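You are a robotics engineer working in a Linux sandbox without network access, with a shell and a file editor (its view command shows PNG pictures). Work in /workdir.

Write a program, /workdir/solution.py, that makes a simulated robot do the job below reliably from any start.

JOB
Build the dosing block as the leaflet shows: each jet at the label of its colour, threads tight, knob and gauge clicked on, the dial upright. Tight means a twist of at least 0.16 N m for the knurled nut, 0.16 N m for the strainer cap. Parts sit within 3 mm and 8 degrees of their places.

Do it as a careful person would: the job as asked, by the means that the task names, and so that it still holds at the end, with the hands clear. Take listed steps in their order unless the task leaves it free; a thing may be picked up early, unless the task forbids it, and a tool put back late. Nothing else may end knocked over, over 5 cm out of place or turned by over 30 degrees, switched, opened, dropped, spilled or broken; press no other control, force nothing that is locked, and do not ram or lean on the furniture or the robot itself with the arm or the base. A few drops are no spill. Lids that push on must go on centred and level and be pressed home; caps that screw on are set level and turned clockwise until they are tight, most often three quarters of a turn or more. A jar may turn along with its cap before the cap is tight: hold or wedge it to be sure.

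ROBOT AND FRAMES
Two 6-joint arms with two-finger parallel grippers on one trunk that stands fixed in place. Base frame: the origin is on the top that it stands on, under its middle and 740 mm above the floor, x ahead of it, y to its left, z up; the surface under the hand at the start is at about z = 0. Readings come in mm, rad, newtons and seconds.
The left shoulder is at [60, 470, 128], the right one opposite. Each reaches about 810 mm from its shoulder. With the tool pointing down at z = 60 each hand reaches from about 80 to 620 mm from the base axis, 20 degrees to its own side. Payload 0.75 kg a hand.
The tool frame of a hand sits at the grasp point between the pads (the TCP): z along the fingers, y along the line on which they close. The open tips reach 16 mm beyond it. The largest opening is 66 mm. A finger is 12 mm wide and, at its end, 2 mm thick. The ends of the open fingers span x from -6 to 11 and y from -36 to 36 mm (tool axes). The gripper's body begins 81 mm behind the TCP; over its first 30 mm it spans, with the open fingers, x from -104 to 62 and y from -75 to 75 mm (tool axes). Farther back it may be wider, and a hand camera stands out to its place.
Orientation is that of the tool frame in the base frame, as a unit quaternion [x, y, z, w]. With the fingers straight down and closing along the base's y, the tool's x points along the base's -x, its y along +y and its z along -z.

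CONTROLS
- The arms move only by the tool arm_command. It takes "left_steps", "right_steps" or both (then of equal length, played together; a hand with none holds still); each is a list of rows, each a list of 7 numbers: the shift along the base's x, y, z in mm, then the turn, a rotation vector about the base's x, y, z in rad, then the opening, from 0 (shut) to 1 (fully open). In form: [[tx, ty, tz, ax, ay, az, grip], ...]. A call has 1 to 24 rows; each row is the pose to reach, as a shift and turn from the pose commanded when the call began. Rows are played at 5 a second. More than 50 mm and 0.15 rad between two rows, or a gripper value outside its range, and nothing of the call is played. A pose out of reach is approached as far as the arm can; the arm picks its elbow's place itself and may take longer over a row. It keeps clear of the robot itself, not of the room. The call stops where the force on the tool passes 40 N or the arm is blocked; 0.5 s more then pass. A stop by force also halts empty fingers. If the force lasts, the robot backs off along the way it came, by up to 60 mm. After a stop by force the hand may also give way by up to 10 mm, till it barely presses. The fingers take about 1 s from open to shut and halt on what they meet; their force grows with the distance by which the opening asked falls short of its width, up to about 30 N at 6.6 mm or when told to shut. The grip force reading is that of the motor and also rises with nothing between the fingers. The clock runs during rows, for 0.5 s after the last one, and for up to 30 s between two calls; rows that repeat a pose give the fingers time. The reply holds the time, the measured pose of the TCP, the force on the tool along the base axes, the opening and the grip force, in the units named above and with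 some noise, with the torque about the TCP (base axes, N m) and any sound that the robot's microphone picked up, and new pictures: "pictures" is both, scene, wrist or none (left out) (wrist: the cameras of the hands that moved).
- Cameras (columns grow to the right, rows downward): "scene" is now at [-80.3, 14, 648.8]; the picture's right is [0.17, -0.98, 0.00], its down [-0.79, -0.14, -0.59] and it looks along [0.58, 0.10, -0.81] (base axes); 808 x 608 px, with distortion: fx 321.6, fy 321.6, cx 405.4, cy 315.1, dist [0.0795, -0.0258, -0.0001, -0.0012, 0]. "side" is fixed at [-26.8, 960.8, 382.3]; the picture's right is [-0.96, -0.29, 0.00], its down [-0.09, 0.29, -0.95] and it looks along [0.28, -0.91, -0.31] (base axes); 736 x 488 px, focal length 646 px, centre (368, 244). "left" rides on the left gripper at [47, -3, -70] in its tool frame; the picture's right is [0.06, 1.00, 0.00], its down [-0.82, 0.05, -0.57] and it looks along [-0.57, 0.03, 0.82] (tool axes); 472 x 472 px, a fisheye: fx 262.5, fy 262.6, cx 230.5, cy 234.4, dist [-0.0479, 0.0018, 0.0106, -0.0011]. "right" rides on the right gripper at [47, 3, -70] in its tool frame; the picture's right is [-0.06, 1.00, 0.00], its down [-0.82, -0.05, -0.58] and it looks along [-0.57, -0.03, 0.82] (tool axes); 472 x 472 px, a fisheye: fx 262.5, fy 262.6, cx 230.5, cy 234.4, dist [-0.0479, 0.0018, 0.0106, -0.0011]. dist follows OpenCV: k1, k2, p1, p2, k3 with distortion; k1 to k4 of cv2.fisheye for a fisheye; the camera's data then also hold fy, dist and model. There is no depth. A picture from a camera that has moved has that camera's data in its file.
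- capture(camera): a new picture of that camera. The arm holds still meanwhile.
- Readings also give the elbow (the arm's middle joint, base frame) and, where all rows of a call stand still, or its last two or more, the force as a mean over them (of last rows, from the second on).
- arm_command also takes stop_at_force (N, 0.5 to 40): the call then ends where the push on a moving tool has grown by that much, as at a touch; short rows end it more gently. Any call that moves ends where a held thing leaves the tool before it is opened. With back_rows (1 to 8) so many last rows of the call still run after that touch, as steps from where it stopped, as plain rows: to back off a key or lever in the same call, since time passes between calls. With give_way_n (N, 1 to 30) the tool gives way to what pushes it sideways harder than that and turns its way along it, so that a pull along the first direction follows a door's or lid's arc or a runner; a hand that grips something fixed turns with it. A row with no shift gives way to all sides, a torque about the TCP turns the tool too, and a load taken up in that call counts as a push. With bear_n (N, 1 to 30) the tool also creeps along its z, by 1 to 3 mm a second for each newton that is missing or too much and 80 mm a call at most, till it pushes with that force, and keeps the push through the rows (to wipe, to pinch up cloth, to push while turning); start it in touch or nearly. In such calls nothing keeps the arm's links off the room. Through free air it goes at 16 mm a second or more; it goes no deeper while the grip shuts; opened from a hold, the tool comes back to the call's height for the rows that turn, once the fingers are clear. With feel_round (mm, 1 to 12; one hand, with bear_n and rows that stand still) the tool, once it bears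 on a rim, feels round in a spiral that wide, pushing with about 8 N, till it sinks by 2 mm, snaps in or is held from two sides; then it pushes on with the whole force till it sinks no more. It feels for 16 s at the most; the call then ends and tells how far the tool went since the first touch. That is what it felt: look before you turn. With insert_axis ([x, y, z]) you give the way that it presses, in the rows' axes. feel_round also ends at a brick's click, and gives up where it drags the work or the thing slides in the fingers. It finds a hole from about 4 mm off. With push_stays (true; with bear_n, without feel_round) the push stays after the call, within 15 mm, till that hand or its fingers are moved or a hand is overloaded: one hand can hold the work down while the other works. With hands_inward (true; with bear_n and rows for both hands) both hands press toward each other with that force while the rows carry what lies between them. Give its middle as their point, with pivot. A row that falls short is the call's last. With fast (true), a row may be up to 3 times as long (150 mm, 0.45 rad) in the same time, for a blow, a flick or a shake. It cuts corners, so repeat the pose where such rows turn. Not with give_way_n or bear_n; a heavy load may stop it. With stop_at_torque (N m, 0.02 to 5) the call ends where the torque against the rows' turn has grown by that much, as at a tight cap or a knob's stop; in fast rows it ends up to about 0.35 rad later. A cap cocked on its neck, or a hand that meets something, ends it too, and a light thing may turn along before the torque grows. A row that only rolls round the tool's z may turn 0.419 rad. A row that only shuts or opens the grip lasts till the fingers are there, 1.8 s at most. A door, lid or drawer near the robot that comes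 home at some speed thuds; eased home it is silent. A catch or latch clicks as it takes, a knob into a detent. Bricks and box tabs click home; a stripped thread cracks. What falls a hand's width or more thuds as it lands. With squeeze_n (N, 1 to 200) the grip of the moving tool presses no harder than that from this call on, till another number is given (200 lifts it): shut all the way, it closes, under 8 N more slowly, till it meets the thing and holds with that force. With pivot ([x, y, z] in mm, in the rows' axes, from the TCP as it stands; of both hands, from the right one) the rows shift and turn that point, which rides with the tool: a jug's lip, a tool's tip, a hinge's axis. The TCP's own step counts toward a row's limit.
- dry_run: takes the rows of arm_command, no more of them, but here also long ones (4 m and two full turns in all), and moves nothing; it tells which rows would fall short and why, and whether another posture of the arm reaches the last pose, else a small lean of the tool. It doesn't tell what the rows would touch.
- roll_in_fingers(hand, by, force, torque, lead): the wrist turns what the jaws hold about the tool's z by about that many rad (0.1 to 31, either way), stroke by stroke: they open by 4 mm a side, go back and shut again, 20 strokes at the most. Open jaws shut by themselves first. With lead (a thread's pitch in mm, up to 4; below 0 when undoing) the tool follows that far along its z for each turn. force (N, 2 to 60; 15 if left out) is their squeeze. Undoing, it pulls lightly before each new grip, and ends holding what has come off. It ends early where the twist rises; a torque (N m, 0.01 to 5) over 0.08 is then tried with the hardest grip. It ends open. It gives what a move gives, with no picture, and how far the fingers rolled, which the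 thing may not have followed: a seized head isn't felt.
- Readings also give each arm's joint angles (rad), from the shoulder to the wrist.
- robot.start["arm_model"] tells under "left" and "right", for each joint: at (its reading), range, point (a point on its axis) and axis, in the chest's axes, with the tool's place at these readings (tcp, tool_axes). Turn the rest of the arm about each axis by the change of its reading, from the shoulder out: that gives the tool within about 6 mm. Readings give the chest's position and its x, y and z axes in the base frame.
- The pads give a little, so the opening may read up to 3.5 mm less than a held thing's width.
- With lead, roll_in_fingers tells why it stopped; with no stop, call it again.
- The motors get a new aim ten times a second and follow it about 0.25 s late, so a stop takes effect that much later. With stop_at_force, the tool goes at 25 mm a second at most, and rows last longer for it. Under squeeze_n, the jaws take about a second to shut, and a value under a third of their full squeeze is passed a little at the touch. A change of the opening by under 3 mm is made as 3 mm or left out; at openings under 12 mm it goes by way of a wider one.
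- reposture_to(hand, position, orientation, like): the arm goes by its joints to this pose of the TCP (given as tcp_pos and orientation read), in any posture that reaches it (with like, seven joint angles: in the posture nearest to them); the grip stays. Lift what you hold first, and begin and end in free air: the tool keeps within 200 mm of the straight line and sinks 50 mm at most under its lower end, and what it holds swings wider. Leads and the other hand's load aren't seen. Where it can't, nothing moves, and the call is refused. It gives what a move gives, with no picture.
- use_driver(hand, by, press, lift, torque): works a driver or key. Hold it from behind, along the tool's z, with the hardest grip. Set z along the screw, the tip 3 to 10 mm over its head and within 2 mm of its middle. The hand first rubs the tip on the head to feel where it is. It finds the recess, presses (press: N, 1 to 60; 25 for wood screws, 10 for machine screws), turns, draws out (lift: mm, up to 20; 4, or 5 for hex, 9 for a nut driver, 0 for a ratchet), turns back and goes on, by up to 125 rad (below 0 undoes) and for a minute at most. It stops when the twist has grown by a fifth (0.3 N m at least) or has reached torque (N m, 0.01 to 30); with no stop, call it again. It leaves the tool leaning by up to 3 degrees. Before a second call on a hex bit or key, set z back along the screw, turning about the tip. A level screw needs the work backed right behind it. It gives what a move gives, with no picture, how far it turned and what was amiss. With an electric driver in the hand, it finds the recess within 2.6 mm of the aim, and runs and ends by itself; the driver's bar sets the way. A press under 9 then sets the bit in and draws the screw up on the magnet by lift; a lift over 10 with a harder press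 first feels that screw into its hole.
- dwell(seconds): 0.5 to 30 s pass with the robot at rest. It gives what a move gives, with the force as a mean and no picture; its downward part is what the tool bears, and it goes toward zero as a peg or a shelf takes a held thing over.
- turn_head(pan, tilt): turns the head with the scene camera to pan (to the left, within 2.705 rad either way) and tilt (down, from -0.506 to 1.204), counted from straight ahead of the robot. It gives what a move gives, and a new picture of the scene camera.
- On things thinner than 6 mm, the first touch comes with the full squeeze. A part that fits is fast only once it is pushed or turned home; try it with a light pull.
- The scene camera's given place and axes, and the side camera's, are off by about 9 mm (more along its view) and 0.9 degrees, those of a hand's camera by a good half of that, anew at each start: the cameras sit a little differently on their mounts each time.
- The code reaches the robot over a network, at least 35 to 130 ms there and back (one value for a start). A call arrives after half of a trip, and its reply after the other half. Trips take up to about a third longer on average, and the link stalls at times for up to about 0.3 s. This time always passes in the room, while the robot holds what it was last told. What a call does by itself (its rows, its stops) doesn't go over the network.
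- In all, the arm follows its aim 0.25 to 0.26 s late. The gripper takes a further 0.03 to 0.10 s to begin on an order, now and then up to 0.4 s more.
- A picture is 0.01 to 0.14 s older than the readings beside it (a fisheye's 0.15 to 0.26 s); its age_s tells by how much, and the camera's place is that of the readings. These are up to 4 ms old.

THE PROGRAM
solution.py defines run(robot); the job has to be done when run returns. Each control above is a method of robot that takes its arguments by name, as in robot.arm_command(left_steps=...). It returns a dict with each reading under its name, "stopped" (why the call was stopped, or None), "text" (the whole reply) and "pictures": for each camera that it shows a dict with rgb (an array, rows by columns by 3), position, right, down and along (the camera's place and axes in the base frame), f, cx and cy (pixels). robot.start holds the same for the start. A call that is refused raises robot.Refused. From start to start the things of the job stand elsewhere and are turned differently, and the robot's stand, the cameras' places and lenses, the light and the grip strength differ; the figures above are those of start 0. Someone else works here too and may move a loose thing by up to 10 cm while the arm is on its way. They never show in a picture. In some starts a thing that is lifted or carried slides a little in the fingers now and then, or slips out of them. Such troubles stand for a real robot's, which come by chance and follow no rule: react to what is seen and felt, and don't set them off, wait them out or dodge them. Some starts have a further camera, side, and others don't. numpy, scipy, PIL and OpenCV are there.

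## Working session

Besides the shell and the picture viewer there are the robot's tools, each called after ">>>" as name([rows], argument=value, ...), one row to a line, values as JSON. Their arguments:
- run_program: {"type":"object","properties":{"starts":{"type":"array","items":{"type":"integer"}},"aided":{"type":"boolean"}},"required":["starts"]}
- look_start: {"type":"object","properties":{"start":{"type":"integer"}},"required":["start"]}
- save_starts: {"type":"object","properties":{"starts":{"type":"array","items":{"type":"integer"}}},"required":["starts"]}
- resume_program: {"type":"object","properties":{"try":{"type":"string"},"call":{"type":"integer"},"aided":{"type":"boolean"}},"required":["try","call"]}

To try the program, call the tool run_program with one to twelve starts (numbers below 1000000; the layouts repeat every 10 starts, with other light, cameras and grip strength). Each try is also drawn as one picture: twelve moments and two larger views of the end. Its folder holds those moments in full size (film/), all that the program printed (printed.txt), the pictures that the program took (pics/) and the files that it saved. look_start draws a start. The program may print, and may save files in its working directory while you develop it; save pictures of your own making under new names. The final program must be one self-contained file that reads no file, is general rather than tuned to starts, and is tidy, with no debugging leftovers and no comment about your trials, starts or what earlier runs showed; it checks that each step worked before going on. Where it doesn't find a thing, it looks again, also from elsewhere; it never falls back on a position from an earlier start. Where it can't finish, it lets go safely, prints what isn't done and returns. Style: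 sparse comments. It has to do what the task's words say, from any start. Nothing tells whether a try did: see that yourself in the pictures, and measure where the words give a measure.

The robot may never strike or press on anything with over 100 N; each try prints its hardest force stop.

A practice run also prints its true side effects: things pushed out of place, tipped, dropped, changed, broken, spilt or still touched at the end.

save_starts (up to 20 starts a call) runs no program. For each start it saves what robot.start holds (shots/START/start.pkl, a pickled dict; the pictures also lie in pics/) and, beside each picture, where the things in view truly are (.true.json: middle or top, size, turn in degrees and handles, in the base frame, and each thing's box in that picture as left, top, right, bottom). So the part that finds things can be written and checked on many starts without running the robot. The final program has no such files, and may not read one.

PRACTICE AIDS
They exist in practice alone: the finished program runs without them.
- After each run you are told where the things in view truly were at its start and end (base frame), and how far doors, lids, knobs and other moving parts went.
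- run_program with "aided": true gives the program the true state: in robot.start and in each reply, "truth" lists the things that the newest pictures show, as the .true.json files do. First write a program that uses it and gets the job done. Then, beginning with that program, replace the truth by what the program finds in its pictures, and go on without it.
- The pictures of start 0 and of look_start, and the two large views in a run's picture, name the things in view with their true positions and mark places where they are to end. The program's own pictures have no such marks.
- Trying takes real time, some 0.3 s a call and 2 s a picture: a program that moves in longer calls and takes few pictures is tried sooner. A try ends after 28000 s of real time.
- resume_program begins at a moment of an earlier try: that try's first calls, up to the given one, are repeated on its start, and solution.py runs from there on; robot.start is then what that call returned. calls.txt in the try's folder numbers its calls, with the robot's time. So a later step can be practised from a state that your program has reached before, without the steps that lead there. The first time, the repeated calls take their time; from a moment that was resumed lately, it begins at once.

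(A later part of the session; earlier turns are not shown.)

```bash
cd /workdir; sed -n 700,1230p solution.py
```

```text
        if self.fingers:
            seen, weight = self.fingers
            rows.append(weight @ (mount * seen.inv()).minus(Pose()))
        return np.concatenate([x, *rows])

    def fit(self):
        result = least_squares(self.misfit, np.zeros(len(self.spread)), loss="soft_l1", f_scale=3)
        self.arm.errors, self.arm.mount, self.block.pose = self.unpack(result.x)
        self.error = float(np.sqrt(np.mean(result.fun[len(self.spread):] ** 2)))


def calibrate(arm, block, known):
    """Looks at the block from several sides. Unless it is known, the block's pose is fitted too."""
    if not known:
        block.pose = Pose(block.pose.p * [1, 1, 0], rot(bearing(block.pose.R[:, 0]) * EZ))
    calibration = Calibration(arm, block, known)
    arm.open()
    arm.errors = np.zeros(11)
    for roll, out, aside, distance in ((0, 0, 0, 170), (1.2, 0.3, 0, 150), (2.4, 0, 0.25, 130), (0.6, 0.1, -0.3, 110),
                                       (-0.6, 0.35, 0.2, 110), (-2.4, 0.15, 0, 130), (-1.3, 0, -0.2, 150), (0, 0, 0, 100)):
        middle = block.pose(DECK * EZ)
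        azimuth = bearing(middle - arm.chain.shoulder)
        for lean in np.arange(out, 1.0, 0.08):
            R = rot(azimuth * EZ) @ rot([aside, -lean, 0]) @ rot(roll * EZ) @ DOWN
            pose = Pose(middle - R[:, 2] * distance / R[2, 2] ** 2, R)
            if arm.solve(pose) is not None:
                arm.travel(pose, 140 if calibration.shots else CRUISE)
                calibration.add(arm.look())
                break
        if len(calibration.shots) == 1:
            arm.gain = arm.gain * block.white_balance(calibration.views[0].at(arm.pose * arm.mount))
    if len(calibration.shots) < 5:
        raise Trouble(f"the {arm.side} hand's camera does not find the block")
    calibration.add_fingers()
    if calibration.error > 1.6:
        raise Trouble(f"the {arm.side} hand's pictures of the block do not agree")


# ---------------------------------------------------------------- parts

@dataclass(frozen=True)
class Kind:
    """A round part, from its foot up."""
    name: str
    layers: tuple      # radius, bottom, top
    rings: tuple       # further visible circles: radius, height
    hue: tuple         # ranges for the colour of its upper face
    saturation: tuple
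    value: tuple       # relative to the surroundings
    face: int          # the layer that has this face
    held: int          # the layer that is gripped
    tips: float        # height of the fingertips when gripping
    bore: float = 0.0  # radius of the opening in its foot
    leans: tuple = (1.57,)  # tilts at which it can lie
    side: object = None     # the piece whose colour tells it when it has fallen
    bevel: float = None     # height of an edge that hardly shows

    @property
    def height(self):
        return max([top for _, _, top in self.layers] + [z for _, z in self.rings])

    @property
    def radius(self):
        return max(radius for radius, _, _ in self.layers)

    @property
    def width(self):
        return 2 * self.layers[self.held][0]

    @property
    def slack(self):
        """A tilt from which it safely rocks back onto its foot."""
        return 0.4 * np.arctan(2 * self.layers[0][0] / self.height)

    def likeness(self, rgb, level):
        hsv = cv2.cvtColor(rgb.clip(0, 235).reshape(-1, 1, 3), cv2.COLOR_RGB2HSV).reshape(rgb.shape)
        hue, saturation, value = (hsv[..., 0] + 60) % 360 - 60, hsv[..., 1], rgb.max(-1)
        margins = [np.minimum(x - low, high - x) / soft for x, (low, high), soft in
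                   ((hue, self.hue, 5), (saturation, self.saturation, 0.08), (value / level, self.value, 0.12))]
        return np.clip(np.min(margins, 0) + 0.5, 0, 1)


ANY, VIVID, PALE, BRIGHT = (-99, 999), (0.3, 9), (-9, 0.2), (1.0, 99)
BRASS = (30, 52)
VALVE = Kind("check valve", ((9.5, 0, 13.7), (12.45, 13.7, 26)), ((6.35, 26),), ANY, PALE, BRIGHT, 1, 1, 16.5, 0.0, (1.4, 1.57))
JETS = {colour: Kind(colour + " jet", ((5.5, 0, 6.5), (8.75, 6.5, 17)), ((1.0, 17),), hue, VIVID, ANY, 1, 1, 9.0)
        for colour, hue in (("red", (-30, 12)), ("green", (95, 160)), ("blue", (198, 245)))}
TAIL = Kind("hose tail", ((12.75, 0, 13), (5.25, 13, 43)), ((3.45, 43),), BRASS, (0.4, 9), ANY, 0, 1, 17.0, 9.2, (1.57, 1.82))
NUT = Kind("knurled nut", ((19.3, 0, 38),), ((6.9, 38),), ANY, (-9, 0.45), (-9, 1.0), 0, 0, 14.0, 15.5)
STRAINER = Kind("mesh strainer", ((9.85, 0, 40),), ((9.85, 8.5), (9.85, 36.4)), ANY, PALE, BRIGHT, 0, 0, 22.0,
                side=Kind("band", ((9.85, 0, 8.5),), (), ANY, PALE, (0.85, 99), 0, 0, 0.0))
CAP = Kind("strainer cap", ((18.9, 0, 40.8),), ((16.0, 44),), (160, 195), VIVID, ANY, 0, 0, 17.0, 15.6)
KNOB = Kind("flow knob", ((16.9, 0, 18.6),), ((15.1, 21),), (44, 68), (0.4, 9), ANY, 0, 0, 7.0, 4.3)
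GAUGE = Kind("gauge", ((4.45, 0, 11.2), (8.95, 11.2, 17), (21.95, 18.8, 37.2)), ((20.9, 17), (20.05, 38), (1.3, 38)),
             ANY, PALE, BRIGHT, 2, 2, 21.0, 0.0, (1.57, 0.8), Kind("stem", ((6.0, 0, 17),), (), BRASS, (0.4, 9), ANY, 0, 0, 0.0), 18.8)
PROPPED = (0.5, 1.1, 2.05, 2.65)  # further tilts, of a thing that leans on something
KINDS = [VALVE, *JETS.values(), TAIL, NUT, STRAINER, CAP, KNOB, GAUGE]


class Thing:
    def __init__(self, kind, pose, score=0.0):
        self.kind, self.pose, self.score = kind, pose, score

    @property
    def middle(self):
        return self.pose(self.kind.height / 2 * EZ)

    @property
    def lowest(self):
        rise = self.pose.axis[2]
        return self.pose.p[2] + min(z * rise - radius * np.sqrt(max(0, 1 - rise ** 2))
                                    for radius, *ends in self.kind.layers for z in ends)

    @property
    def merit(self):
        return self.score - 0.06 * (self.pose.tilt > 0.2) - 0.05 * (self.pose.tilt > 2.9)

    def shows_dial(self, view):
        return self.kind is GAUGE and unit(view.pose.p - self.middle) @ self.pose.axis > 0.4

    def outline(self, view, others=()):
        eye, parts = self.pose.inv()(view.pose.p), []
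        for radius, bottom, top in self.kind.layers:
            parts += [circle(z * EZ, radius, count=int(12 + 1.6 * radius)) for z in (bottom, top) if z != self.kind.bevel]
            for side in (1, -1) if norm(eye[:2]) > radius else ():
                out = heading(bearing(eye) + side * np.arccos(radius / norm(eye[:2])))
                parts.append(line(radius * out + bottom * EZ, radius * out + top * EZ, out, int(1 + (top - bottom) / 2.5)))
        parts += [circle(z * EZ, radius, count=int(8 + radius)) for radius, z in self.kind.rings]
        if self.kind.bore:
            parts.append(circle(np.zeros(3), self.kind.bore, LIGHTER, int(8 + 2 * self.kind.bore)))
        edges = Edges.join(parts).moved(self.pose)
        covered = hidden(edges.points, view.pose.p, self.pose, self.kind.layers, -0.25)
        if eye[2] < self.kind.height:
            covered |= self.pose.inv()(edges.points)[:, 2] > max(self.kind.height, self.kind.layers[-1][2] + 0.2) - 0.1
        for other in others:
            if other is not self:
                covered |= hidden(edges.points, view.pose.p, other.pose, other.kind.layers, 0.5)
        edges = edges.only(~covered)
        cells = np.round(view.project(edges.points) / (1.5 * view.scale(self.middle))) @ [1, 1j]
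        return edges.only(np.unique(cells, return_index=True)[1])

    def fit(self, view, spread, reaches, others=(), enough=0.45):
        """Moves the thing to where the picture shows it. The reaches are in mm."""
        if self.shows_dial(view):
            self.pose, self.score = match_dial(view, self.pose, spread, round(2 * reaches[0]))
            return
        sharp = view.scale(self.middle)
        match = align(view, self.outline(view, others), self.middle, spread, [max(1.5, mm * sharp) for mm in reaches])
        score = match.score * min(1, match.seen / enough)
        self.pose, self.score = match.motion * self.pose, score ** 0.7 if self.kind is GAUGE else score

    def snap(self, view, reach):
        """Shifts the thing level to where its outline matches best."""
        points, along = self.outline(view).data[:, :2].transpose(1, 0, 2)
        uv = view.project(points)
        phase = -np.exp(2j * np.angle((view.project(points + 0.1 * along) - uv) @ [1, 1j]))
        shifts = grid(np.zeros(3), reach, 1.25).reshape(-1, 3)
        moved = uv + (view.project(self.middle + shifts) - view.project(self.middle))[:, None]
        scores = sample(view.slopes, moved).reshape(len(shifts), -1) @ np.c_[phase.real, phase.imag].ravel() / len(uv)
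        self.pose, self.score = Pose(self.pose.p + shifts[scores.argmax()], self.pose.R), scores.max()

    def right_way_round(self, view):
        """Whether the end that faces the camera is dark where it is open, and only there."""
        kind, eye = self.kind, self.pose.inv()(view.pose.p)
        end = (eye[2] > 0) * kind.height * EZ

        def light(radius):
            return np.median(view.colours(self.pose(circle(end, radius).points)).sum(1))

        if kind in (VALVE, *JETS.values()) and abs(unit(eye)[2]) > 0.6 and view.scale(self.middle) > 1.4:
            darkest = view.colours(self.pose(grid(end, 1.5, 0.5))).sum(-1).min()
            return (darkest < 0.88 * light(kind.rings[0][0] + 2.3)) == (eye[2] > 0)
        if kind not in (NUT, CAP, KNOB) or -0.3 * norm(eye) < eye[2] < kind.height + 0.3 * norm(eye):
            return True
        dark = 0.7 * light((kind.bore + kind.radius) / 2)
        if eye[2] < 0:
            return light(0.7 * kind.bore) < dark
        return light(0.7 * kind.bore) > dark and (kind is not NUT or light(3) < dark)

    def refine(self, view, others):
        if self.pose.tilt < 0.2:
            self.fit(view, (2, 2, 3, 0.03, 0.03, 1e-4), (1.5, 1, 0.7), others)
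        else:
            self.fit(view, (2, 2, 2, 0.05, 0.05, 0.05), (1.5, 1, 0.7), others)

    def colour_share(self, view):
        """How much of its upper face, or of its side if it lies, has its kind's colour."""
        face_up = self.pose.tilt < 0.2 or self.shows_dial(view)
        kind = self.kind if face_up else self.kind.side or self.kind
        radius, bottom, top = kind.layers[kind.face]
        if face_up or abs(self.pose.axis[2]) > 0.9 and kind is self.kind:
            points = self.pose(circle((top if self.pose.axis[2] > 0 else bottom) * EZ, 0.78 * radius).points)
        else:
            toward = unit(view.pose.p - self.middle + 100 * EZ)
            toward = unit(toward - self.pose.axis * (toward @ self.pose.axis))
            points = np.array([self.pose(z * EZ) + radius * rot(self.pose.axis * turn) @ toward
                               for z in np.linspace(bottom + 1.5, top - 1.5, 6) for turn in (-0.5, 0, 0.5)])
        rgb = view.colours(points[view.sees(points)]) if view.sees(points).sum() > 8 else np.zeros((1, 3), np.float32)
        glare = 0.4 * (kind.hue is BRASS) * (rgb[:, :2].min(1) > view.level)
        return float(np.maximum(kind.likeness(rgb, view.level), glare).mean())


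def patches(view, kind, points):
    """How much a round or distinct patch of the kind's colour and size shows at each point of a grid."""
    step, radius = norm(points[0, 1] - points[0, 0]), kind.layers[kind.face][0]
    seen, rgb = view.sees(points).astype(np.float32), view.colours(points)
    offsets = grid(np.zeros(3), step * np.ceil((radius + 7) / step), step) @ [1, 1j, 0]

    def mean(values, inner, outer, weight=1.0):
        ring = ((abs(offsets) >= inner) & (abs(offsets) <= outer)).astype(np.float32)
        return cv2.filter2D(values * seen, -1, ring * weight) / np.maximum(cv2.filter2D(seen, -1, ring), 0.7 * ring.sum())

    like = kind.likeness(rgb, view.level)
    slope, phase = edge_directions(rgb, 0.003), np.exp(2j * np.angle(offsets))
    roundness = sum(mean(part(slope), radius - 1.2, radius + 1.2, part(phase)) for part in (np.real, np.imag))
    return mean(like, 0.5 * radius, radius) * (roundness + 0.5) - 0.5 * mean(like, radius + 1.5, radius + 7)


def tilted(tilts):
    return [rot(heading(spin) * tilt) for spin in SPINS for tilt in tilts]


def settle(view, trials):
    """The likeliest of these roughly placed things, fitted to the picture."""
    for thing in trials:
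        thing.snap(view, 1.25 * round(4 + 0.4 * thing.kind.radius))
    trials = sorted(trials, key=lambda trial: -trial.score)[:8]
    for thing in trials:
        level = abs(thing.pose.axis[2]) > 0.99
        thing.fit(view, (2, 2, 2, 1e-4, 1e-4, 1e-4) if level else (2, 2, 2, 0.05, 0.05, 0.15), (3, 2))
        if thing.score > 0.2:
            thing.fit(view, (2, 2, 4, 0.03, 0.03, 1e-4) if level else (2, 2, 3, 0.08, 0.08, 0.1), (2, 1.5, 1, 0.7),
                      enough=0.6 if thing.pose.tilt < 0.2 else 0.85)
    return trials


def detect(view, kind, centre, half, floor, allowed, fallen=False):
    """The things of this kind that the picture shows round the centre, where it is allowed."""
    def places(piece, height):
        points = grid(np.r_[centre[:2], floor + height], half + 2 * kind.radius, 1.5)
        merit = patches(view, piece, points)
        peaks = (merit == cv2.dilate(merit, np.ones((11, 11)))) & (merit > 0.2)
        return [(piece, p) for p in points[peaks][np.argsort(-merit[peaks])] if apart(p, centre) < half and allowed(p)][:6 + 3 * fallen]

    def guess(piece, place, R):
        thing, ray = Thing(kind, Pose(R=R)), place - view.pose.p
        patch = thing.pose(np.mean(piece.layers[piece.face][1:]) * EZ)
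        thing.pose.p = place + (patch[2] - thing.lowest + floor - place[2]) * ray / ray[2] - patch
        return thing

    def likely(candidates, turns, least):
        return [thing for piece, place in candidates for thing in settle(view, [guess(piece, place, R) for R in turns])
                if thing.score > least and -7 - 0.015 * view.pose.p[2] * fallen < thing.lowest - floor < 12
                and thing.colour_share(view) > 0.42 and thing.right_way_round(view)]

    least = 0.5 if kind.saturation is VIVID else 0.58
    candidates = places(kind, kind.layers[kind.face][2])
    found = likely(candidates, [np.eye(3)], least)
    if fallen and not any(thing.score > 0.75 and thing.pose.tilt < 0.12 for thing in found):
        if kind.side:
            candidates = [*filter(None, itertools.chain(*itertools.zip_longest(candidates, places(kind.side, kind.radius))))]
        candidates = [(piece, place) for piece, place in candidates if apart(place, view.pose.p) < 0.9 * view.pose.p[2]]
        found += likely(candidates, [DOWN], least + 0.05) + likely(candidates, tilted(kind.leans), least + 0.05)
        found = found or likely(candidates[:4], tilted(PROPPED), least + 0.12)
    return found


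def standard(values):
    return unit(values - values.mean())


DIAL = np.linalg.norm(grid(np.zeros(3), 20, 0.5), axis=-1) < 19


@functools.cache
def dial_print(blur, degrees):
    """The ink on the gauge's dial, at two pixels to a millimetre."""
    def at(radius, mark):
        return np.round(200 + 10 * radius * heading(np.radians(222 - 22 * mark))[:2] * [1, -1]).astype(int)

    ink = np.zeros((401, 401), np.uint8)
    for mark in range(13):
        cv2.line(ink, at(16.1, mark), at(18.5, mark), 255, 6)
    for text, middle in [(str(bar), at(11.6, 2 * bar)) for bar in range(7)] + [("bar", np.array([200, 306]))]:
        size = np.array(cv2.getTextSize(text, cv2.FONT_HERSHEY_SIMPLEX, 2, 1)[0])
        cv2.putText(ink, text, middle - size * [1, -1] // 2, cv2.FONT_HERSHEY_SIMPLEX, 2, 255, 8)
    cv2.line(ink, at(0, 0), at(14, 0), 255, 10)
    cv2.circle(ink, at(0, 0), 16, 255, -1)
    ink = cv2.warpAffine(ink, cv2.getRotationMatrix2D((200, 200), degrees, 1), ink.shape)
    ink = np.sqrt(cv2.GaussianBlur(ink.astype(np.float32), (0, 0), 10 * blur)[::-5, ::5] + 20)
    ink[DIAL], ink[~DIAL] = standard(ink[DIAL]), 0
    return ink


def match_dial(view, pose, spread, reach):
    """The gauge's pose by the print on its dial, with y toward the dial's top, and how well that matches."""
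    top = GAUGE.height * EZ
    blur = round(float(np.hypot(0.45, 1.1 / view.scale(pose(top)))) * 4) / 4

    def marks(pose, half=20):
        light = np.log(view.colours(pose(grid(top, half, 0.5)))[..., 1] + 20)
        dark = cv2.morphologyEx(light, cv2.MORPH_BLACKHAT, cv2.getStructuringElement(cv2.MORPH_ELLIPSE, (11, 11)))
        return np.sqrt(cv2.GaussianBlur(dark, (0, 0), 0.7) + 0.02)

    patch, options = marks(pose, 20 + reach), []
    for degrees in range(0, 360, 6):
        _, score, _, corner = cv2.minMaxLoc(cv2.matchTemplate(patch, dial_print(blur, degrees), cv2.TM_CCORR))
        options.append((-score, Pose([*(np.array(corner) / 2 - reach), 0], rot(np.radians(degrees) * EZ))))
    start, scale = pose * cheapest(options)[1], np.r_[spread[:5], 0.1]

    def moved(x):
        return about(start(top), np.r_[(x * scale)[:5], 0]) * start * Pose(R=rot(x[5] * scale[5] * EZ))

    def misfit(x):
        return standard(marks(moved(x))[DIAL]) - dial_print(blur, 0)[DIAL]

    x, steps = np.zeros(6), np.diag(np.minimum([0.15, 0.15, 0.5, 0.02, 0.02, 0.01] / scale, 1))
    if norm(misfit(x)) > 1.1:
        return pose, 0.0
    for _ in range(6):
        slope = np.array([(misfit(x + step) - misfit(x - step)) / (2 * step.sum()) for step in steps]).T
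        x = np.linalg.solve(slope.T @ slope + 0.002 * np.eye(6), slope.T @ (slope @ x - misfit(x)))
    return moved(x), 1 - norm(misfit(x)) ** 2 / 2


# ---------------------------------------------------------------- the bench

TABLE = 2.0


def hand_points(gap):
    """Points on the outside of the fingers and of the hand's body, in the tool's frame."""
    fingers = [finger_hull(gap, side, np.arange(0, 61, 6)) for side in (1, -1)]
    boxes = (((40, 62), (-18, 18), -72), ((-104, -40), (-25, 25), -85), ((-40, 40), (-75, 75), -81))
    faces = [[[x, y, z] for x in np.linspace(*xs, 5) for y in np.linspace(*ys, 7)] for xs, ys, z in boxes]
    return np.concatenate(fingers), np.concatenate(faces)


def distance_to(points, pose, layers):
    local = pose.inv()(points)
    across = np.linalg.norm(local[..., :2], axis=-1)
    return np.min([np.hypot((across - radius).clip(0), np.maximum(bottom - local[..., 2], local[..., 2] - top).clip(0))
                   for radius, bottom, top in layers], 0)


def count_near(points, thing):
    return sum(apart(point, thing.middle) < 14 for point in points)


def clutter(view, points):
    """How sharply the picture's colour changes at these points: a tray's rim or an unknown thing."""
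    around = points[..., None, :] + 1.2 * np.array([EX, -EX, EY, -EY])
    colours = view.colours(around)
    change = abs(colours[..., ::2, :] - colours[..., 1::2, :]).sum((-1, -2)) / (colours.sum(-1).mean(-1) + 60)
    return change * view.sees(around).all(-1)


class Bench:
    """What is where."""

    def __init__(self, block, arms):
        self.block = block
        self.robot_parts = [(Pose(arm.chain.shoulder * [1, 1, 0]), [(108, 0, 100)]) for arm in arms] + [(Pose(), [(60, 0, 700)])]
        self.loose, self.done, self.views = [], [], []
        self.misses = []  # where the fingers failed to grip
        self.hints = []   # kinds, and where one of them was lost

    @property
    def fitted(self):
        return [Thing(step.kind, self.block.pose * pose) for step, pose in self.done]

    def beyond_block(self, point):
        return float(np.max(abs(self.block.pose.inv()(point)[:2]) - [125, 78]))

    def forget(self, thing):
        self.loose = [other for other in self.loose if other is not thing]

    def observe(self, view, centre, half, sought=None):
        """Notes the loose things that the picture shows. The sought kind may lie anyhow, also on the block."""
        def on_table(point):
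            return (point[0] > 0 and self.beyond_block(point) > 0 and apart(point, view.pose.p) < 1.5 * view.pose.p[2]
                    and all(distance_to(point, *part) > 0 for part in self.robot_parts))

        def on_block(point):
            return self.beyond_block(point) <= -10 and all(apart(point, thing.middle) > 20 for thing in self.fitted)

        found = [thing for kind in KINDS for thing in detect(view, kind, centre, half, TABLE, on_table, kind is sought)]
        if sought:
            found += [thing for thing in detect(view, sought, centre, half, self.block.pose(DECK * EZ)[2], on_block, True)
                      if thing.score > 0.7 or sought is not NUT]
        fresh = []
        for thing in sorted(found, key=lambda thing: -thing.merit):
            def distinct(other):
                return apart(other.middle, thing.middle) > 0.8 * (other.kind.radius + thing.kind.radius)

            if all(map(distinct, fresh)) and count_near(self.misses, thing) < 3:
                fresh.append(thing)
                self.loose = [*filter(distinct, self.loose), thing]
        return fresh

    def match_block(self, view, held=()):
        """The block's pose as the picture shows it, or None if it is not about where it was."""
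        sharp, close, options = view.scale(self.block.pose(DECK * EZ)), (3, 3, 3, 0.01, 0.01, 0.02), []
        for wide in ([], [((10, 10, 1, 0.003, 0.003, 0.08), (14, 12, 9, 7, 5))]):
            block = copy.copy(self.block)
            for spread, reaches in [*wide, (close, (4, 3, 2, 1.5)), (close, (2, 1.5, 1.5))]:
                match = align(view, block.outline(view, [*self.fitted, *held]), view.pose.p * [1, 1, 0] + DECK * EZ,
                              spread, [max(1.5, mm * sharp) for mm in reaches])
                block.pose = match.motion * block.pose
            if match.score > 0.62:
                options.append((-match.score, block.pose))
            if match.score > 0.78:
                break
        return cheapest(options)[1]

    def see_block(self, view, held=()):
        """Refines the block's pose. Tells whether the picture shows it there."""
        pose = self.match_block(view, held)
        self.block.pose = pose or self.block.pose
        return pose is not None

    def clearance(self, tool, gap, but=None):
        """The least distance between the hand and anything known."""
        fingers, body = map(tool, hand_points(gap))
        points = np.r_[fingers, body]
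        solids = [(thing.pose, thing.kind.layers) for thing in self.loose + self.fitted
                  if thing is not but and norm(thing.pose.p - tool.p) < 220]
        solids += [(self.block.pose * pose, layers) for pose, layers in BOSSES] + self.robot_parts
        block = np.linalg.norm((abs(self.block.pose.inv()(points)) - [113, 67, DECK]).clip(0), axis=1)
        return min(body[:, 2].min() - 8, block.min(), *(distance_to(points, *solid).min() for solid in solids))

    def in_the_way(self, thing, tool):
        """Another loose thing on which the fingers would land, or None."""
        fingers = tool(hand_points(thing.kind.width + 14)[0])
        return next((other for other in self.loose
                     if other is not thing and distance_to(fingers, other.pose, other.kind.layers).min() < 1), None)

    def clear_above(self, tool, gap):
        while self.clearance(tool, gap) < 10 and tool.p[2] < CRUISE:
            tool = tool.up(8)
        return tool

    def free_spots(self, near):
        """Bare, flat places on the table, the best first."""
        points = grid(np.array([250.0, near[1], 1]), 220, 2.5)
        disc = cv2.getStructuringElement(cv2.MORPH_ELLIPSE, (29, 29))
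        rough = np.min([cv2.dilate(cv2.blur(np.where(view.sees(points), clutter(view, points), 1), (2, 2)), disc)
                        for view in self.views], 0)
        options = []
        for point, roughness in zip(points[::5, ::5].reshape(-1, 3), rough[::5, ::5].ravel()):
            room = min(self.beyond_block(point) + 15, norm(point) - 75, 470 - point[0],
                       *(apart(thing.middle, point) - thing.kind.radius for thing in self.loose),
                       *(apart(miss, point) + 15 for miss in self.misses))
            if room > 45 and roughness < 0.3:
                options.append((20 * max(roughness, 0.05) + apart(point, near) / 400 - min(room, 75) / 30, point))
        spots = []
        for cost, point in sorted(options, key=lambda option: option[0]):
            if all(apart(point, spot) > 30 for _, spot in spots):
                spots.append((cost, point))
        return spots


# ---------------------------------------------------------------- picking up and putting down

SLIDES = ((0, 0, 0), (0, 6, 0), (0, 12, 0), (3.5, 0, 0), (-3.5, 0, 0), (0, 0, 0.17), (0, 0, -0.17), (0, 0, 0.38), (0, 0, -0.38))


def askew(pose):
    """The tool's lean, or the angle between a held part's axis and the fingers."""
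    return np.pi - pose.tilt


def grasps(thing, awkward):
    """Tool poses in which the fingers close on the thing's held layer."""
    kind, tilt = thing.kind, thing.pose.tilt
    if tilt < 0.2:
        for yaw, lean in itertools.product(SPINS, (0, 0.17, -0.17, 0.35, -0.35) if awkward else (0,)):
            R = rot(yaw * EZ) @ rot(lean * EY) @ DOWN
            tips = kind.tips + (kind.height - 8 - kind.tips) * abs(lean) / 0.45
            yield Pose(thing.pose(tips * EZ) - R @ [0 if kind in (NUT, CAP) else PAD, 0, TIP], R)
        return
    _, bottom, top = kind.layers[kind.held]
    middle = thing.pose((bottom + top) / 2 * EZ)
    for yaw in SPINS[::2] if tilt > 2.9 else bearing(thing.pose.axis) + np.array([0, np.pi]):
        for lean in (0, 0.35, -0.35, 0.55, -0.55, 0.68, -0.68, 0.8, -0.8, 0.9, -0.9):
            R = rot(yaw * EZ) @ rot(lean * EY) @ DOWN
            room = middle[2] - thing.lowest - 2 - (TIP_FRONT - PAD) * abs(np.sin(lean))
            yield Pose(middle - R @ [PAD, 0, TIP - min(8, room / np.cos(lean))], R)


class Hand(Arm):
    """An arm that finds, grips and stands things on the bench."""

    bench = load = None
    liking = 0.0  # the angle of the last joint at which it prefers to look and grip

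    def survey(self, turn, reach, sought=None):
        turn *= -np.sign(self.chain.shoulder[1])
        self.look_down(self.chain.shoulder + reach * heading(turn), turn + self.liking, sought)

    def look_down(self, point, yaw, sought=None):
        pose = self.leaned(Pose([point[0], point[1], 190], rot(yaw * EZ) @ DOWN))
        if pose is not None:
            self.open()
            self.travel(pose)
            view = self.look()
            self.bench.views = [*self.bench.views[-11:], view]
            self.bench.observe(view, view.pose.p * [1, 1, 0], 250, sought)

    def hover(self, thing, R):
        pose = Pose([*thing.middle[:2], max(76, thing.middle[2] + thing.kind.height / 2 + 48)], R)
        return self.leaned(self.bench.clear_above(pose, FULL_GAP))

    def rate(self, thing, tool, view):
        """The cost of a grasp."""
        kind, gap, joints = thing.kind, thing.kind.width + 14, self.solve(tool)
        if joints is None:
            return np.inf
        slant, room = askew(tool.inv() * thing.pose), self.bench.clearance(tool, gap, thing)
        cost = 0.1 * abs(joints[5] - self.liking) + 0.05 * abs(joints[5] - self.joints[5])
        cost += 0.4 * max(0, 9 - room) + 5 * (room < 2)
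        if thing.pose.tilt < 0.2:
            cost += 4 * askew(tool)
        elif slant < 0.82 + kind.slack:
            cost += askew(tool) ** 2 + max(0, slant - kind.slack) ** 2
        else:
            cost += askew(tool) ** 2 + (slant - np.pi / 2) ** 2 + 5
        if view is not None:
            low = tool(np.concatenate([hand_points(width)[0] for width in np.arange(kind.width + 2, gap + 3, 3)]))
            low = low[low[:, 2] < 17] * [1, 1, 0] + 9 * EZ
            if len(low):
```

```bash
cd /workdir; sed -n 1230,1823p solution.py
```

```text
            if len(low):
                cost += 4 * np.mean(clutter(view, low) * ~hidden(low, view.pose.p, thing.pose, kind.layers, 2))
        return cost

    def grasp_for(self, thing, view=None, extra=lambda held: 0):
        """The cost and the tool's pose of the best grasp. With a view, it is also tried in a dry run."""
        if self.hover(thing, rot(bearing(thing.middle - self.chain.shoulder) * EZ) @ DOWN) is None:
            return np.inf, None
        options = []
        for awkward in (False, True):
            rated = [(self.rate(thing, tool, view), tool) for tool in grasps(thing, awkward)]
            options = sorted(((cost + extra(tool.inv() * thing.pose), tool) for cost, tool in rated if cost < np.inf),
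                             key=lambda option: option[0])
            if not awkward and thing.pose.tilt < 0.2 and cheapest(rated)[0] > 2:
                continue
            for cost, tool in options[:40 if awkward else 4]:
                if view is None or self.reaches(tool, thing.kind.width + 14):
                    return cost, tool
        return np.inf, None

    def recognise(self, thing, view):
        """The thing as a close picture shows it, or another of its kind, or None."""
        self.bench.forget(thing)
        seen = min((other for other in self.bench.observe(view, thing.middle, 120, thing.kind) if other.kind is thing.kind),
                   key=lambda other: apart(other.middle, thing.middle), default=None)
        if seen and (seen.pose.tilt < 0.2 or apart(seen.middle, thing.middle) > 14):
            return seen
        same, = settle(view, [Thing(thing.kind, thing.pose)])
        least = seen.score - 0.08 * (seen.pose.axis @ same.pose.axis < -0.8) if seen else 0.52
        if same.score > least and same.colour_share(view) > 0.25 and same.right_way_round(view):
            self.bench.forget(seen)
            self.bench.loose.append(same)
            return same
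        return seen

    def inspect(self, thing, extra=lambda held: 0):
        """Looks at a loose thing from close above. Returns it as seen and its grasp, or None."""
        tool = self.grasp_for(thing)[1]
        for attempt in range(4):
            hover = tool and self.hover(thing, swing(tool.axis, -EZ) @ tool.R)
            if hover is None:
                break
            if attempt and apart(thing.middle, self.pose.p) < 14 and (attempt > 2 or abs(tool.minus(self.pose)[5]) < 0.6):
                return thing, tool
            self.open()
            self.travel(hover, hover.p[2] if apart(hover.p, self.pose.p) < 15 else CRUISE)
            view = self.look()
            thing = self.recognise(thing, view)
            if thing is None:
                break
            thing.refine(view, self.bench.loose)
            tool = self.grasp_for(thing, view, extra)[1]
        return None

    def pick(self, thing, tool):
        """Grips and lifts the thing."""
        kind = thing.kind
        self.set_gap(kind.width + (8 if count_near(self.bench.misses, thing) % 2 else 14))
        if askew(tool) > 0.2:
            self.travel(tool.up(kind.radius + 20), tool.p[2] + 80)
            before = thing.middle
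            thing.fit(self.look(), (2, 2, 1, 0.02, 0.02, 0.05), (3, 2, 1.5, 1))
            tool = Pose(tool.p + (thing.middle - before) * (thing.score > 0.5), tool.R)
        self.approach(tool, np.array([PAD, 0, TIP]))
        self.relax()
        self.bench.forget(thing)
        held = self.pose.inv() * thing.pose
        short = self.pose.p[2] - tool.p[2]
        if short < 5:
            self.set_gap(0)
        if short >= 5 or not -4.5 < self.gap - kind.width < 2.5:
            self.bench.misses.append(thing.middle)
            self.bench.hints.append((kind, thing.middle))
            self.bench.loose.append(thing)
            raise Trouble(f"the fingers missed the {kind.name}")
        self.load = Thing(kind, Pose([held.p[0], 0, held.p[2]], swing(held.axis, unit(held.axis * [1, 0, 1])) @ held.R))
        self.move(self.pose.up(45), 12)

    @property
    def carried(self):
        return Thing(self.load.kind, self.pose * self.load.pose, 1.0)

    def holds(self):
        return self.load is not None and self.gap > self.load.kind.width - 5

    def see_load(self):
        """Refines the held thing's pose in the hand. Returns the picture."""
        view = self.look()
        if not self.holds():
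            raise Trouble(f"the {self.load.kind.name} slipped out of the fingers")
        kind, before, in_hand = self.load.kind, self.load.pose, view.at(self.mount)
        radius, bottom, top = kind.layers[kind.held]
        around = in_hand.project(before(np.r_[circle((bottom - 8) * EZ, radius + 7).points, circle(top * EZ, radius + 7).points]))
        in_hand.free = cv2.fillConvexPoly(view.free.copy(), cv2.convexHull(around.round().astype(np.int32)), 1)
        trials, expected = [], None
        for aside, drop, tilt in SLIDES:
            trial = Thing(kind, about(np.array([PAD, 0, TIP - 5]), np.array([aside, 0, drop, 0, tilt, 0])) * before)
            play = 0.04 if tilt else 0.03 * (kind.height / 40) ** 2
            trial.fit(in_hand, (2, 0.7, 3, 0.01, play, 1e-4), (3, 2.5, 2, 1.5))
            trial.fit(in_hand, (1, 0.5, 1.5, 0.005, play / 2, 1e-4), (1, 0.7, 0.5))
            shown = in_hand.sees(trial.outline(in_hand).points).sum()
            expected = expected or max(shown, 1)
            trials.append((0.06 * (bool(trials) + bool(tilt)) - trial.score * min(1, shown / expected), trial))
        self.load = cheapest(trials)[1]
        return view

    def release(self):
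        """Lets go as widely as there is room, and rises straight."""
        self.relax()
        place, thing = self.pose, self.carried
        self.set_gap(thing.kind.width + max((13, 19, 25), key=lambda extra: min(
            extra / 2, self.bench.clearance(place, thing.kind.width + extra) + 1)))
        self.load = None
        for height, elbow in ((8, TAUT), (22, TAUT), (50, BENT)):
            self.move(place.up(height), 12, elbow)
        return thing

    def can_stand(self):
        return askew(self.load.pose) < 0.9 + self.load.kind.slack

    def resting_poses(self, spot):
        """Poses for the held thing on that spot: standing if the hand can do that, else lying."""
        kind, held = self.load.kind, self.load.pose
        if self.can_stand():
            R = rot(unit(np.cross(EZ, held.R[2])) * np.clip(askew(held) - 0.55, 0, kind.slack))
        else:
            axis = DOWN @ held.axis
            R = swing(axis, unit(axis * [1, 1, 0])) @ DOWN @ held.R
        things = [Thing(kind, Pose(R=rot(spin * EZ) @ R)) for spin in SPINS]
        return [Pose(spot - thing.middle * [1, 1, 0] - thing.lowest * EZ, thing.pose.R) for thing in things]

    def resting_place(self, taker):
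        """Where to put the held thing so that the taker can grip it well."""
        kind, options = self.load.kind, []
        spots = self.bench.free_spots(np.array([200.0, 0, 0]) if taker is not self else (self.pose.p + [200, 0, 0]) / 2)
        for rank, spot in spots:
            here = []
            for goal in self.resting_poses(spot):
                tool = goal * self.load.pose.inv()
                joints = self.solve(tool)
                if joints is not None and self.solve(tool.up(40), TAUT) is not None:
                    room = self.bench.clearance(tool, kind.width + 14)
                    here.append((rank + 0.1 * abs(joints[5]) + 0.4 * max(0, 12 - room) + 9 * (room < 2), goal))
            if not self.can_stand():
                options += [(cost + taker.grasp_for(Thing(kind, goal))[0], goal) for cost, goal in here[::2]]
            elif here:
                cost, goal = cheapest(here)
                options.append((cost + taker.grasp_for(Thing(kind, Pose(spot)))[0], goal))
            options.sort(key=lambda option: option[0])
            while options and (options[0][0] < rank + 1 or len(options) > 80 or spot is spots[-1][1]):
                cost, goal = options.pop(0)
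                if cost < np.inf and self.reaches(goal * self.load.pose.inv(), kind.width + 14):
                    return goal
        raise Trouble("there is no free place on the table")

    def put_down(self, taker):
        self.rise(CRUISE)
        for _ in range(3):
            goal = self.resting_place(taker)
            self.travel(goal.up(35) * self.load.pose.inv())
            view = self.see_load()
            carried = self.carried
            others = [thing for thing in self.bench.observe(view, goal.p, 60) if apart(thing.middle, goal.p) < 45]
            for thing in others:
                if thing.kind is carried.kind or hidden(thing.middle[None], view.pose.p, carried.pose, carried.kind.layers, 4)[0]:
                    self.bench.forget(thing)
            if not any(thing in self.bench.loose for thing in others):
                break
        held = self.load.pose
        if not self.approach(goal.up(9) * held.inv(), held.p):
            self.lower(goal.up(-9) * held.inv(), held.p, push=2.5, stride=1.5)
        if self.carried.lowest > 14:
            self.bench.misses.append(goal.p)
            raise Trouble(f"the {self.load.kind.name} does not come down on the table")
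        thing = self.release()
        self.bench.loose.append(thing)


# ---------------------------------------------------------------- the job

WRIST_END, LEAD, THREAD, TIGHT = 2.55, 1.5, 17.0, 0.23
NEAR_VIEWS = ((0.6, 450), (0.8, 290), (0.2, 190), (0.1, 320))  # turn inward and reach, from the shoulder
FAR_VIEWS = ((-0.5, 250), (0.0, 450), (0.85, 560), (1.1, 450), (1.3, 330), (1.1, 190))


@dataclass
class Step:
    """A part and its place. Heights are those of its foot, in the block's frame."""
    kind: Kind
    site: np.ndarray
    clear: float       # top of what stands there before it
    entry: float       # where it would land on a rim if it were off centre
    seat: float
    fastening: str = None
    travel: float = 0.0  # how far fastening takes it down

    @property
    def rest(self):
        return self.seat + self.travel

    @property
    def place(self):
        return Pose([*self.site[:2], self.seat])


def plan(colours):
    rim = PORTS[0][2]
    shoulder = rim + VALVE.height - VALVE.layers[0][2]
    jet_seat = shoulder - JETS["red"].layers[0][2]
    jet_top, pin_top, sieve_seat = jet_seat + JETS["red"].height, SPINDLE[2] + 12, DECK + 5
    return [*(Step(VALVE, port, rim, rim, shoulder - VALVE.height) for port in PORTS),
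            *(Step(JETS[colour], port, shoulder, shoulder, jet_seat) for colour, port in zip(colours, PORTS)),
            *(Step(TAIL, port, jet_top, jet_top, shoulder) for port in PORTS),
            *(Step(NUT, port, shoulder + TAIL.height, shoulder + TAIL.layers[0][2], rim - 7.6, "screw", 4.8) for port in PORTS),
            Step(STRAINER, STRAINER_PORT, STRAINER_PORT[2], STRAINER_PORT[2], sieve_seat),
            Step(CAP, STRAINER_PORT, sieve_seat + STRAINER.height, sieve_seat + STRAINER.height, STRAINER_PORT[2] - 7.6, "screw", 4.8),
            Step(GAUGE, SOCKET, SOCKET[2], SOCKET[2], SOCKET[2] - 10.2, "click", 1.6),
            Step(KNOB, SPINDLE, pin_top, pin_top, SPINDLE[2] + 0.3, "click", 1.6)]


class Job:
    def __init__(self, robot):
        self.robot = robot
        self.hands = [Hand(robot, "left"), Hand(robot, "right")]
        self.bench, self.steps = None, []

    @property
    def block(self):
        return self.bench.block

    @property
    def remaining(self):
        return self.steps[len(self.bench.done):]

    def use(self, hand):
        for other in self.hands:
            if other is not hand:
                other.park()
        return hand

    # ------------------------------------------------------------ finding

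    def spot_block(self, fresh):
        """The block as the head's camera shows it."""
        if not fresh:
            score, block = find_block(View(self.robot.start["pictures"]["scene"]), np.array([300.0, 0, 0]), 260)
            if score > 0.6:
                return block
        for hand in self.hands:
            hand.park()
        for pan in (0.2, -0.3, 0.6):
            picture = self.robot.turn_head(pan=pan, tilt=1.0)["pictures"]["scene"]
            score, block = find_block(View(picture), np.array([300.0, 0, 0]), 300)
            if score > 0.5:
                return block
        raise Trouble("the dosing block is not to be seen")

    def prepare(self, fresh):
        block = self.spot_block(fresh)
        self.bench, self.steps = Bench(block, self.hands), plan(block.colours)
        self.hands.sort(key=lambda hand: norm(hand.chain.shoulder - block.pose.p))
        for hand in self.hands:
            hand.bench = self.bench
            calibrate(self.use(hand), block, known=hand is not self.hands[0])
            for turn, reach in NEAR_VIEWS:
                hand.survey(turn, reach)

    def find_block_again(self, hand):
        last = self.block.pose
        for yaw, height in ((0, 240), (1.6, 240), (-1.6, 280)):
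            yaw += bearing(last.p - hand.chain.shoulder)
            hand.travel(hand.leaned(Pose(last.p * [1, 1, 0] + height * EZ, rot(yaw * EZ) @ DOWN), 1.0) or hand.pose)
            view = hand.look()
            _, block = find_block(view, last.p, 130, colours=self.block.colours)
            if block is not None:
                self.block.pose = Pose([*block.pose.p[:2], last.p[2]], rot(bearing(block.pose.R[:, 0]) * EZ))
                if self.bench.see_block(view):
                    return
            self.block.pose = last
        raise Trouble("the dosing block is not to be seen")

    def search(self, kind):
        """Looks round more and more widely, and pauses after each look."""
        yield
        visited = []
        for lost, point in self.bench.hints[::-1]:
            if lost is kind and len(visited) < 3 and all(apart(point, other) > 60 for other in visited):
                visited.append(point)
                hand = min(self.hands, key=lambda hand: norm(hand.chain.shoulder - point))
                for turn in (0, 2.1, -2.1):
                    yield self.use(hand).look_down(point, bearing(point - hand.chain.shoulder) + turn, kind)
        for hand in sorted(self.hands, key=lambda hand: sum(apart(hand.chain.shoulder, point) for point in visited[:1])):
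            for turn, reach in NEAR_VIEWS + FAR_VIEWS:
                yield self.use(hand).survey(turn, reach, kind)
        self.bench.misses.clear()

    def take(self, fitter, step):
        """Finds the step's part and picks it up, or what is in the way of that."""
        def effort(hand):
            cost, tool = hand.grasp_for(thing)
            relayed = hand is not fitter or not tool or askew(tool) > 0.1 or thing.pose.tilt > 0.2
            return cost + 6 * relayed + apart(thing.middle, hand.chain.shoulder) / 250

        def awkwardness(held):
            return min(9, self.spin_for(hand, step, held)[0] / 2) if step.kind is GAUGE and hand is fitter else 0

        tried = []
        for _ in self.search(step.kind):
            while things := [thing for thing in self.bench.loose
                             if thing.kind is step.kind and count_near(tried, thing) < 1 + (thing.merit > 0.6)]:
                thing = max(things, key=lambda thing: thing.merit)
                hand = sorted(self.hands, key=effort)[count_near(tried, thing)]
                tried.append(thing.middle)
                found = hand.grasp_for(thing)[1] and self.use(hand).inspect(thing, awkwardness)
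                if other := found and self.bench.in_the_way(*found):
                    found = hand.inspect(other) or hand.inspect(found[0], awkwardness)
                if found:
                    return hand.pick(*found)
                if thing.merit > 0.7:
                    self.bench.hints.append((step.kind, thing.middle))
        raise Trouble(f"no {step.kind.name} is to be found within reach")

    def fetch(self, fitter, step):
        """Gets the step's part upright into the fitter's fingers."""
        for _ in range(7):
            for hand in self.hands:
                if hand is fitter and hand.load and hand.load.kind is step.kind and askew(hand.load.pose) < 0.2:
                    return
                if hand.load:
                    hand.put_down(fitter)
            self.take(fitter, step)
        raise Trouble(f"the {step.kind.name} cannot be gripped upright")

    # ------------------------------------------------------------ fitting

    def tool_for(self, step, held, height, spin):
        """The tool's pose with the part's foot at that height over its place."""
        tops = [pose(done.kind.height * EZ) for done, pose in self.bench.done if done.site is step.site]
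        middle = (tops[-1] + step.site) / 2 if tops and not step.fastening else step.site
        return self.block.pose * Pose([middle[0], middle[1], height], rot(spin * EZ)) * held.inv()

    def spin_for(self, hand, step, held):
        """The cost and the angle of the part's turn with which the camera sees the block best."""
        options = []
        for spin in [0.0] if step.kind is GAUGE else SPINS:
            tool = self.tool_for(step, held, step.seat, spin)
            joints = hand.solve(tool, STRAIGHT)
            if joints is not None:
                eye = self.block.pose.inv()(tool(hand.mount.p))
                cost = norm(eye[:2] * [0.6, 1]) / 40 + max(0, abs(joints[5]) - 2.2)
                cost += 0.4 * max(0, 6 - self.bench.clearance(tool.up(3), step.kind.width + 10))
                options.append((cost + (step.fastening == "screw") * max(0, joints[5] - 0.8), spin))
        return cheapest(options)

    def fitter_for(self, step):
        point = self.block.pose([*step.site[:2], step.seat + step.kind.tips + TIP])
        for elbow, hand in itertools.product((TAUT, STRAIGHT), self.hands):
            if hand.solve(Pose(point, rot(bearing(point - hand.chain.shoulder) * EZ) @ DOWN), elbow) is not None:
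                return hand
        raise Trouble("the block is out of reach")

    def foot(self, hand):
        """The height of the held part's foot on the block."""
        return self.block.pose.inv()(hand.pose(hand.load.pose.p))[2]

    def hover_for(self, hand, step):
        """The angle of the held part's turn, and the tool's pose with the part over its place."""
        spin = self.spin_for(hand, step, hand.load.pose)[1]
        if spin is None:
            hand.put_down(hand)
            raise Trouble(f"the {step.kind.name} has to be gripped another way")
        return spin, self.tool_for(step, hand.load.pose, step.clear + 22, spin)

    def insert(self, hand, step):
        """Sets the held part into its place, and keeps hold of it."""
        spin, hover = self.hover_for(hand, step)
        hand.travel(hover.up(max(0, CRUISE - hover.p[2])))
        if not self.bench.match_block(hand.look(), [hand.carried]):
            self.find_block_again(hand)
            spin, hover = self.hover_for(hand, step)
        hand.travel(hover)
        view = hand.see_load()
        held = hand.load.pose
        if hand.load.score < 0.45 or askew(held) > 0.2:
            hand.put_down(hand)
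            raise Trouble(f"the {step.kind.name} has shifted in the fingers")
        if not self.bench.see_block(view, [hand.carried]):
            self.find_block_again(hand)
            raise Trouble("the block has been moved")
        touched = hand.approach(self.tool_for(step, held, step.clear + 3, spin), held.p)
        for height, stride in ((step.entry + 2, 6), (step.entry - 3, 1.5), (step.rest - 6, 3.5)):
            touched = touched or hand.lower(self.tool_for(step, held, height, spin), held.p, stride=stride)
        if touched and hand.holds() and min(step.rest + 3.5, step.entry - 7.5) < self.foot(hand) < step.entry + 4:
            hand.play(np.zeros((4, 6)), bear_n=8, feel_round=3)
        if not touched or not hand.holds() or self.foot(hand) > step.rest + 3.5:
            raise Trouble(f"the {step.kind.name} did not go into its place")

    def stroke(self, hand, turned, twists):
        """Turns the held part on by one stroke of the wrist. Tells whether it became tight."""
        while hand.joints[5] > 0.2 - WRIST_END:
            angle, free = min(0.9, hand.joints[5] + WRIST_END), np.median(twists)
            late = turned + WRIST_END - hand.joints[5] + angle > THREAD
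            feed = -LEAD * angle / (2 * np.pi) + np.clip(0.15 * (hand.force[2] - (2.0 if turned else 5.0)), -0.6, 0.6)
            reply = hand.roll(angle, np.r_[feed * EZ, 0, 0, 0], 0.06 if late else 0.14, stop_at_torque=0.14)
            twists.append(hand.twist)
            nudges = 6 * bool(reply["stopped"])
            while (nudges > 0 or hand.twist > free + 0.1) and hand.joints[5] > -0.25 - WRIST_END:
                before, nudges = hand.twist, nudges - 1
                hand.roll(0.025 if before < free + TIGHT else 0.005)
                if min(before, hand.twist) > free + TIGHT:
                    return True
        return False

    def screw(self, hand, step, turned):
        """Turns the part tight, stroke by stroke. A stroke that jams too early is taken back."""
        hand.relax()
        twists, part = [], hand.carried.pose
        start = place = Pose(part(step.kind.tips * EZ) + TIP * EZ, self.block.pose.R @ DOWN)
        for _ in range(9):
            hand.set_gap(step.kind.width + 17)
            hand.unwind(WRIST_END, place)
            twists.append(max(0.03, abs(hand.twist)))
            hand.load.pose = hand.pose.inv() * Pose(place(TIP * EZ) - step.kind.tips * EZ, part.R)
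            hand.set_gap(0)
            if not hand.holds():
                break
            hand.bear(2.0 if turned else 5.0)
            tight = self.stroke(hand, turned, twists)
            angle = WRIST_END - hand.joints[5]
            if tight and turned + angle > THREAD:
                hand.roll(-0.06)
                return
            if tight:
                hand.roll(-angle, np.r_[LEAD * angle / (2 * np.pi) * EZ, 0, 0, 0])
            else:
                turned += angle
            place = Pose(start.p + np.clip(hand.pose.p - start.p, [-1.5, -1.5, -7], [1.5, 1.5, 0]), start.R)
        if not hand.shift(np.r_[15 * EZ, 0, 0, 0], 2, stop_at_force=10)["stopped"]:
            raise Trouble(f"the {step.kind.name} does not take on its thread")
        print(f"the {step.kind.name} is on its thread, but did not get tight as it should")

    def press(self, hand, step):
        """Pushes down till the part snaps in, but not much deeper than that takes."""
        start = hand.pose.p[2]
        for _ in range(30):
            if hand.snapped or hand.force[2] > 35 or hand.pose.p[2] < start - step.travel - 3:
                break
            hand.play([[0, 0, -1.5, 0, 0, 0]])

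    def click(self, hand, step):
        """Pushes the part home: in the grip, and with the shut fingertips if it still has not clicked."""
        self.press(hand, step)
        hand.release()
        for _ in range(3):
            if not hand.snapped:
                hand.set_gap(0)
                top = self.block.pose([*step.site[:2], step.rest + step.kind.height])
                tool = Pose(top - hand.pose.R @ [PAD, 0, TIP], hand.pose.R)
                if hand.approach(tool.up(4), np.zeros(3)) or hand.lower(tool.up(-6), np.zeros(3), stride=1.5):
                    self.press(hand, step)
                hand.relax()
                hand.move(hand.pose.up(35), 12)

    def seen_in_place(self, hand, step):
        """The part's pose on the block, and whether that is its place. The pose is None if it does not show."""
        seat, pose, points = step.place, None, []
        below = [thing for thing in self.bench.fitted
                 if thing.kind is not step.kind or apart(thing.middle, self.block.pose(step.site)) > 20]
        hand.open()
        for turn in (0, 1.2, -2.4):
            if turn:
                hand.travel(hand.leaned(Pose(hand.pose.p, rot(turn * EZ) @ hand.pose.R)) or hand.pose, hand.pose.p[2] + 20)
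            view = hand.look()
            if not self.bench.see_block(view, [Thing(step.kind, self.block.pose * seat)]) and turn:
                self.find_block_again(hand)
                view = hand.look()
            thing = Thing(step.kind, self.block.pose * seat)
            thing.fit(view, (1.5, 1.5, 3, 0.03, 0.03, 1e-4), (3, 2, 1.5, 1, 0.7), below)
            if thing.score > 0.5:
                pose = self.block.pose.inv() * thing.pose
                points.append(pose.p)
                pose.p = np.median(points, 0)
                if apart(pose.p, seat.p) < 3 and -3 < pose.p[2] - seat.p[2] < 3.7 and pose.tilt < 0.13 and (
                        step.fastening or thing.right_way_round(view)):
                    return pose, True
        return pose, False

    def misplaced(self, step, pose):
        """Notes where to look for a part that does not sit rightly."""
        self.bench.hints.append((step.kind, self.block.pose(step.site)))
        if pose is not None:
            self.bench.loose.append(Thing(step.kind, self.block.pose * pose, 1.0))
        return Trouble(f"the {step.kind.name} does not sit rightly in its place")

    def tighten(self, hand, step):
        """Screws the part on, and goes on with that if the pictures show it out of its place."""
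        for again in range(3):
            self.screw(hand, step, THREAD * bool(again))
            self.bench.done.append((step, step.place))
            hand.release()
            pose, placed = self.seen_in_place(hand, step)
            if placed or pose is None or again == 2:
                break
            self.bench.done.pop()
            part = self.block.pose * Pose([*step.site[:2], pose.p[2]])
            hand.set_gap(step.kind.width + 17)
            hand.approach(Pose(part((step.kind.tips + TIP) * EZ), swing(hand.pose.axis, -EZ) @ hand.pose.R), np.zeros(3))
            hand.load = Thing(step.kind, hand.pose.inv() * part)
        if not placed:
            print(f"the pictures do not confirm the {step.kind.name}'s place")

    def clip_on(self, hand, step):
        """Clicks the part on. If it then sits wrongly, it counts as loose, to be taken off and set anew."""
        self.bench.done.append((step, step.place))
        self.click(hand, step)
        pose, placed = self.seen_in_place(hand, step)
        placed = placed and (step.kind is not GAUGE or abs(bearing(pose.R[:, 0])) < 0.11)
        if not placed and (pose is not None or not hand.snapped):
            self.bench.done.pop()
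            raise self.misplaced(step, pose)
        if not placed:
            print(f"the pictures do not confirm the {step.kind.name}'s place")
        if not hand.snapped:
            print(f"the {step.kind.name} was pressed home, but no click was heard")

    def leave(self, hand, step):
        """Lets go of a part that sits loosely, and checks it."""
        hand.release()
        pose, placed = self.seen_in_place(hand, step)
        if not placed:
            raise self.misplaced(step, pose)
        self.bench.done.append((step, pose))

    def fit_next(self, attempt):
        for step in self.remaining[:1]:
            hand = self.fitter_for(step)
            for other in self.hands:
                other.liking = 1.5 * np.sin(2.2 * attempt)
            if hand.load and attempt % 2 == 0:
                hand.put_down(hand)
            if attempt % 4 == 2:
                self.find_block_again(self.use(hand))
            self.fetch(hand, step)
            hand.sounds = ""
            self.insert(self.use(hand), step)
            {"screw": self.tighten, "click": self.clip_on, None: self.leave}[step.fastening](hand, step)

    def recover(self):
        """Gets the hands clear of the work, with what they still hold."""
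        for hand in self.hands:
            if hand.load:
                hand.set_gap(0)
                if not hand.holds():
                    self.bench.hints.append((hand.load.kind, hand.pose.p))
                    hand.load = None
            if not hand.load and hand.grip == 0:
                hand.set_gap(hand.gap + 12)
            hand.rise(CRUISE)

    def persist(self, action, tries):
        for attempt in range(tries):
            try:
                if attempt:
                    self.recover()
                return action(attempt)
            except Exception as trouble:
                print(f"attempt {attempt + 1}: {trouble}")
            if any(hand.stretched for hand in self.hands):
                break
        raise Trouble("gave up")

    def withdraw(self, _):
        self.recover()
        for hand in self.hands:
            if hand.load:
                self.use(hand).put_down(hand)
        for hand in self.hands:
            hand.park()

    def work(self):
        try:
            self.persist(self.prepare, 4)
            while self.remaining:
                self.persist(self.fit_next, 12)
        except Trouble:
            print("not done:", ", ".join(step.kind.name for step in self.remaining) if self.bench else "everything")
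        try:
            self.persist(self.withdraw, 4)
        except Trouble:
            print("the hands could not be withdrawn")


def run(robot):
    Job(robot).work()
```

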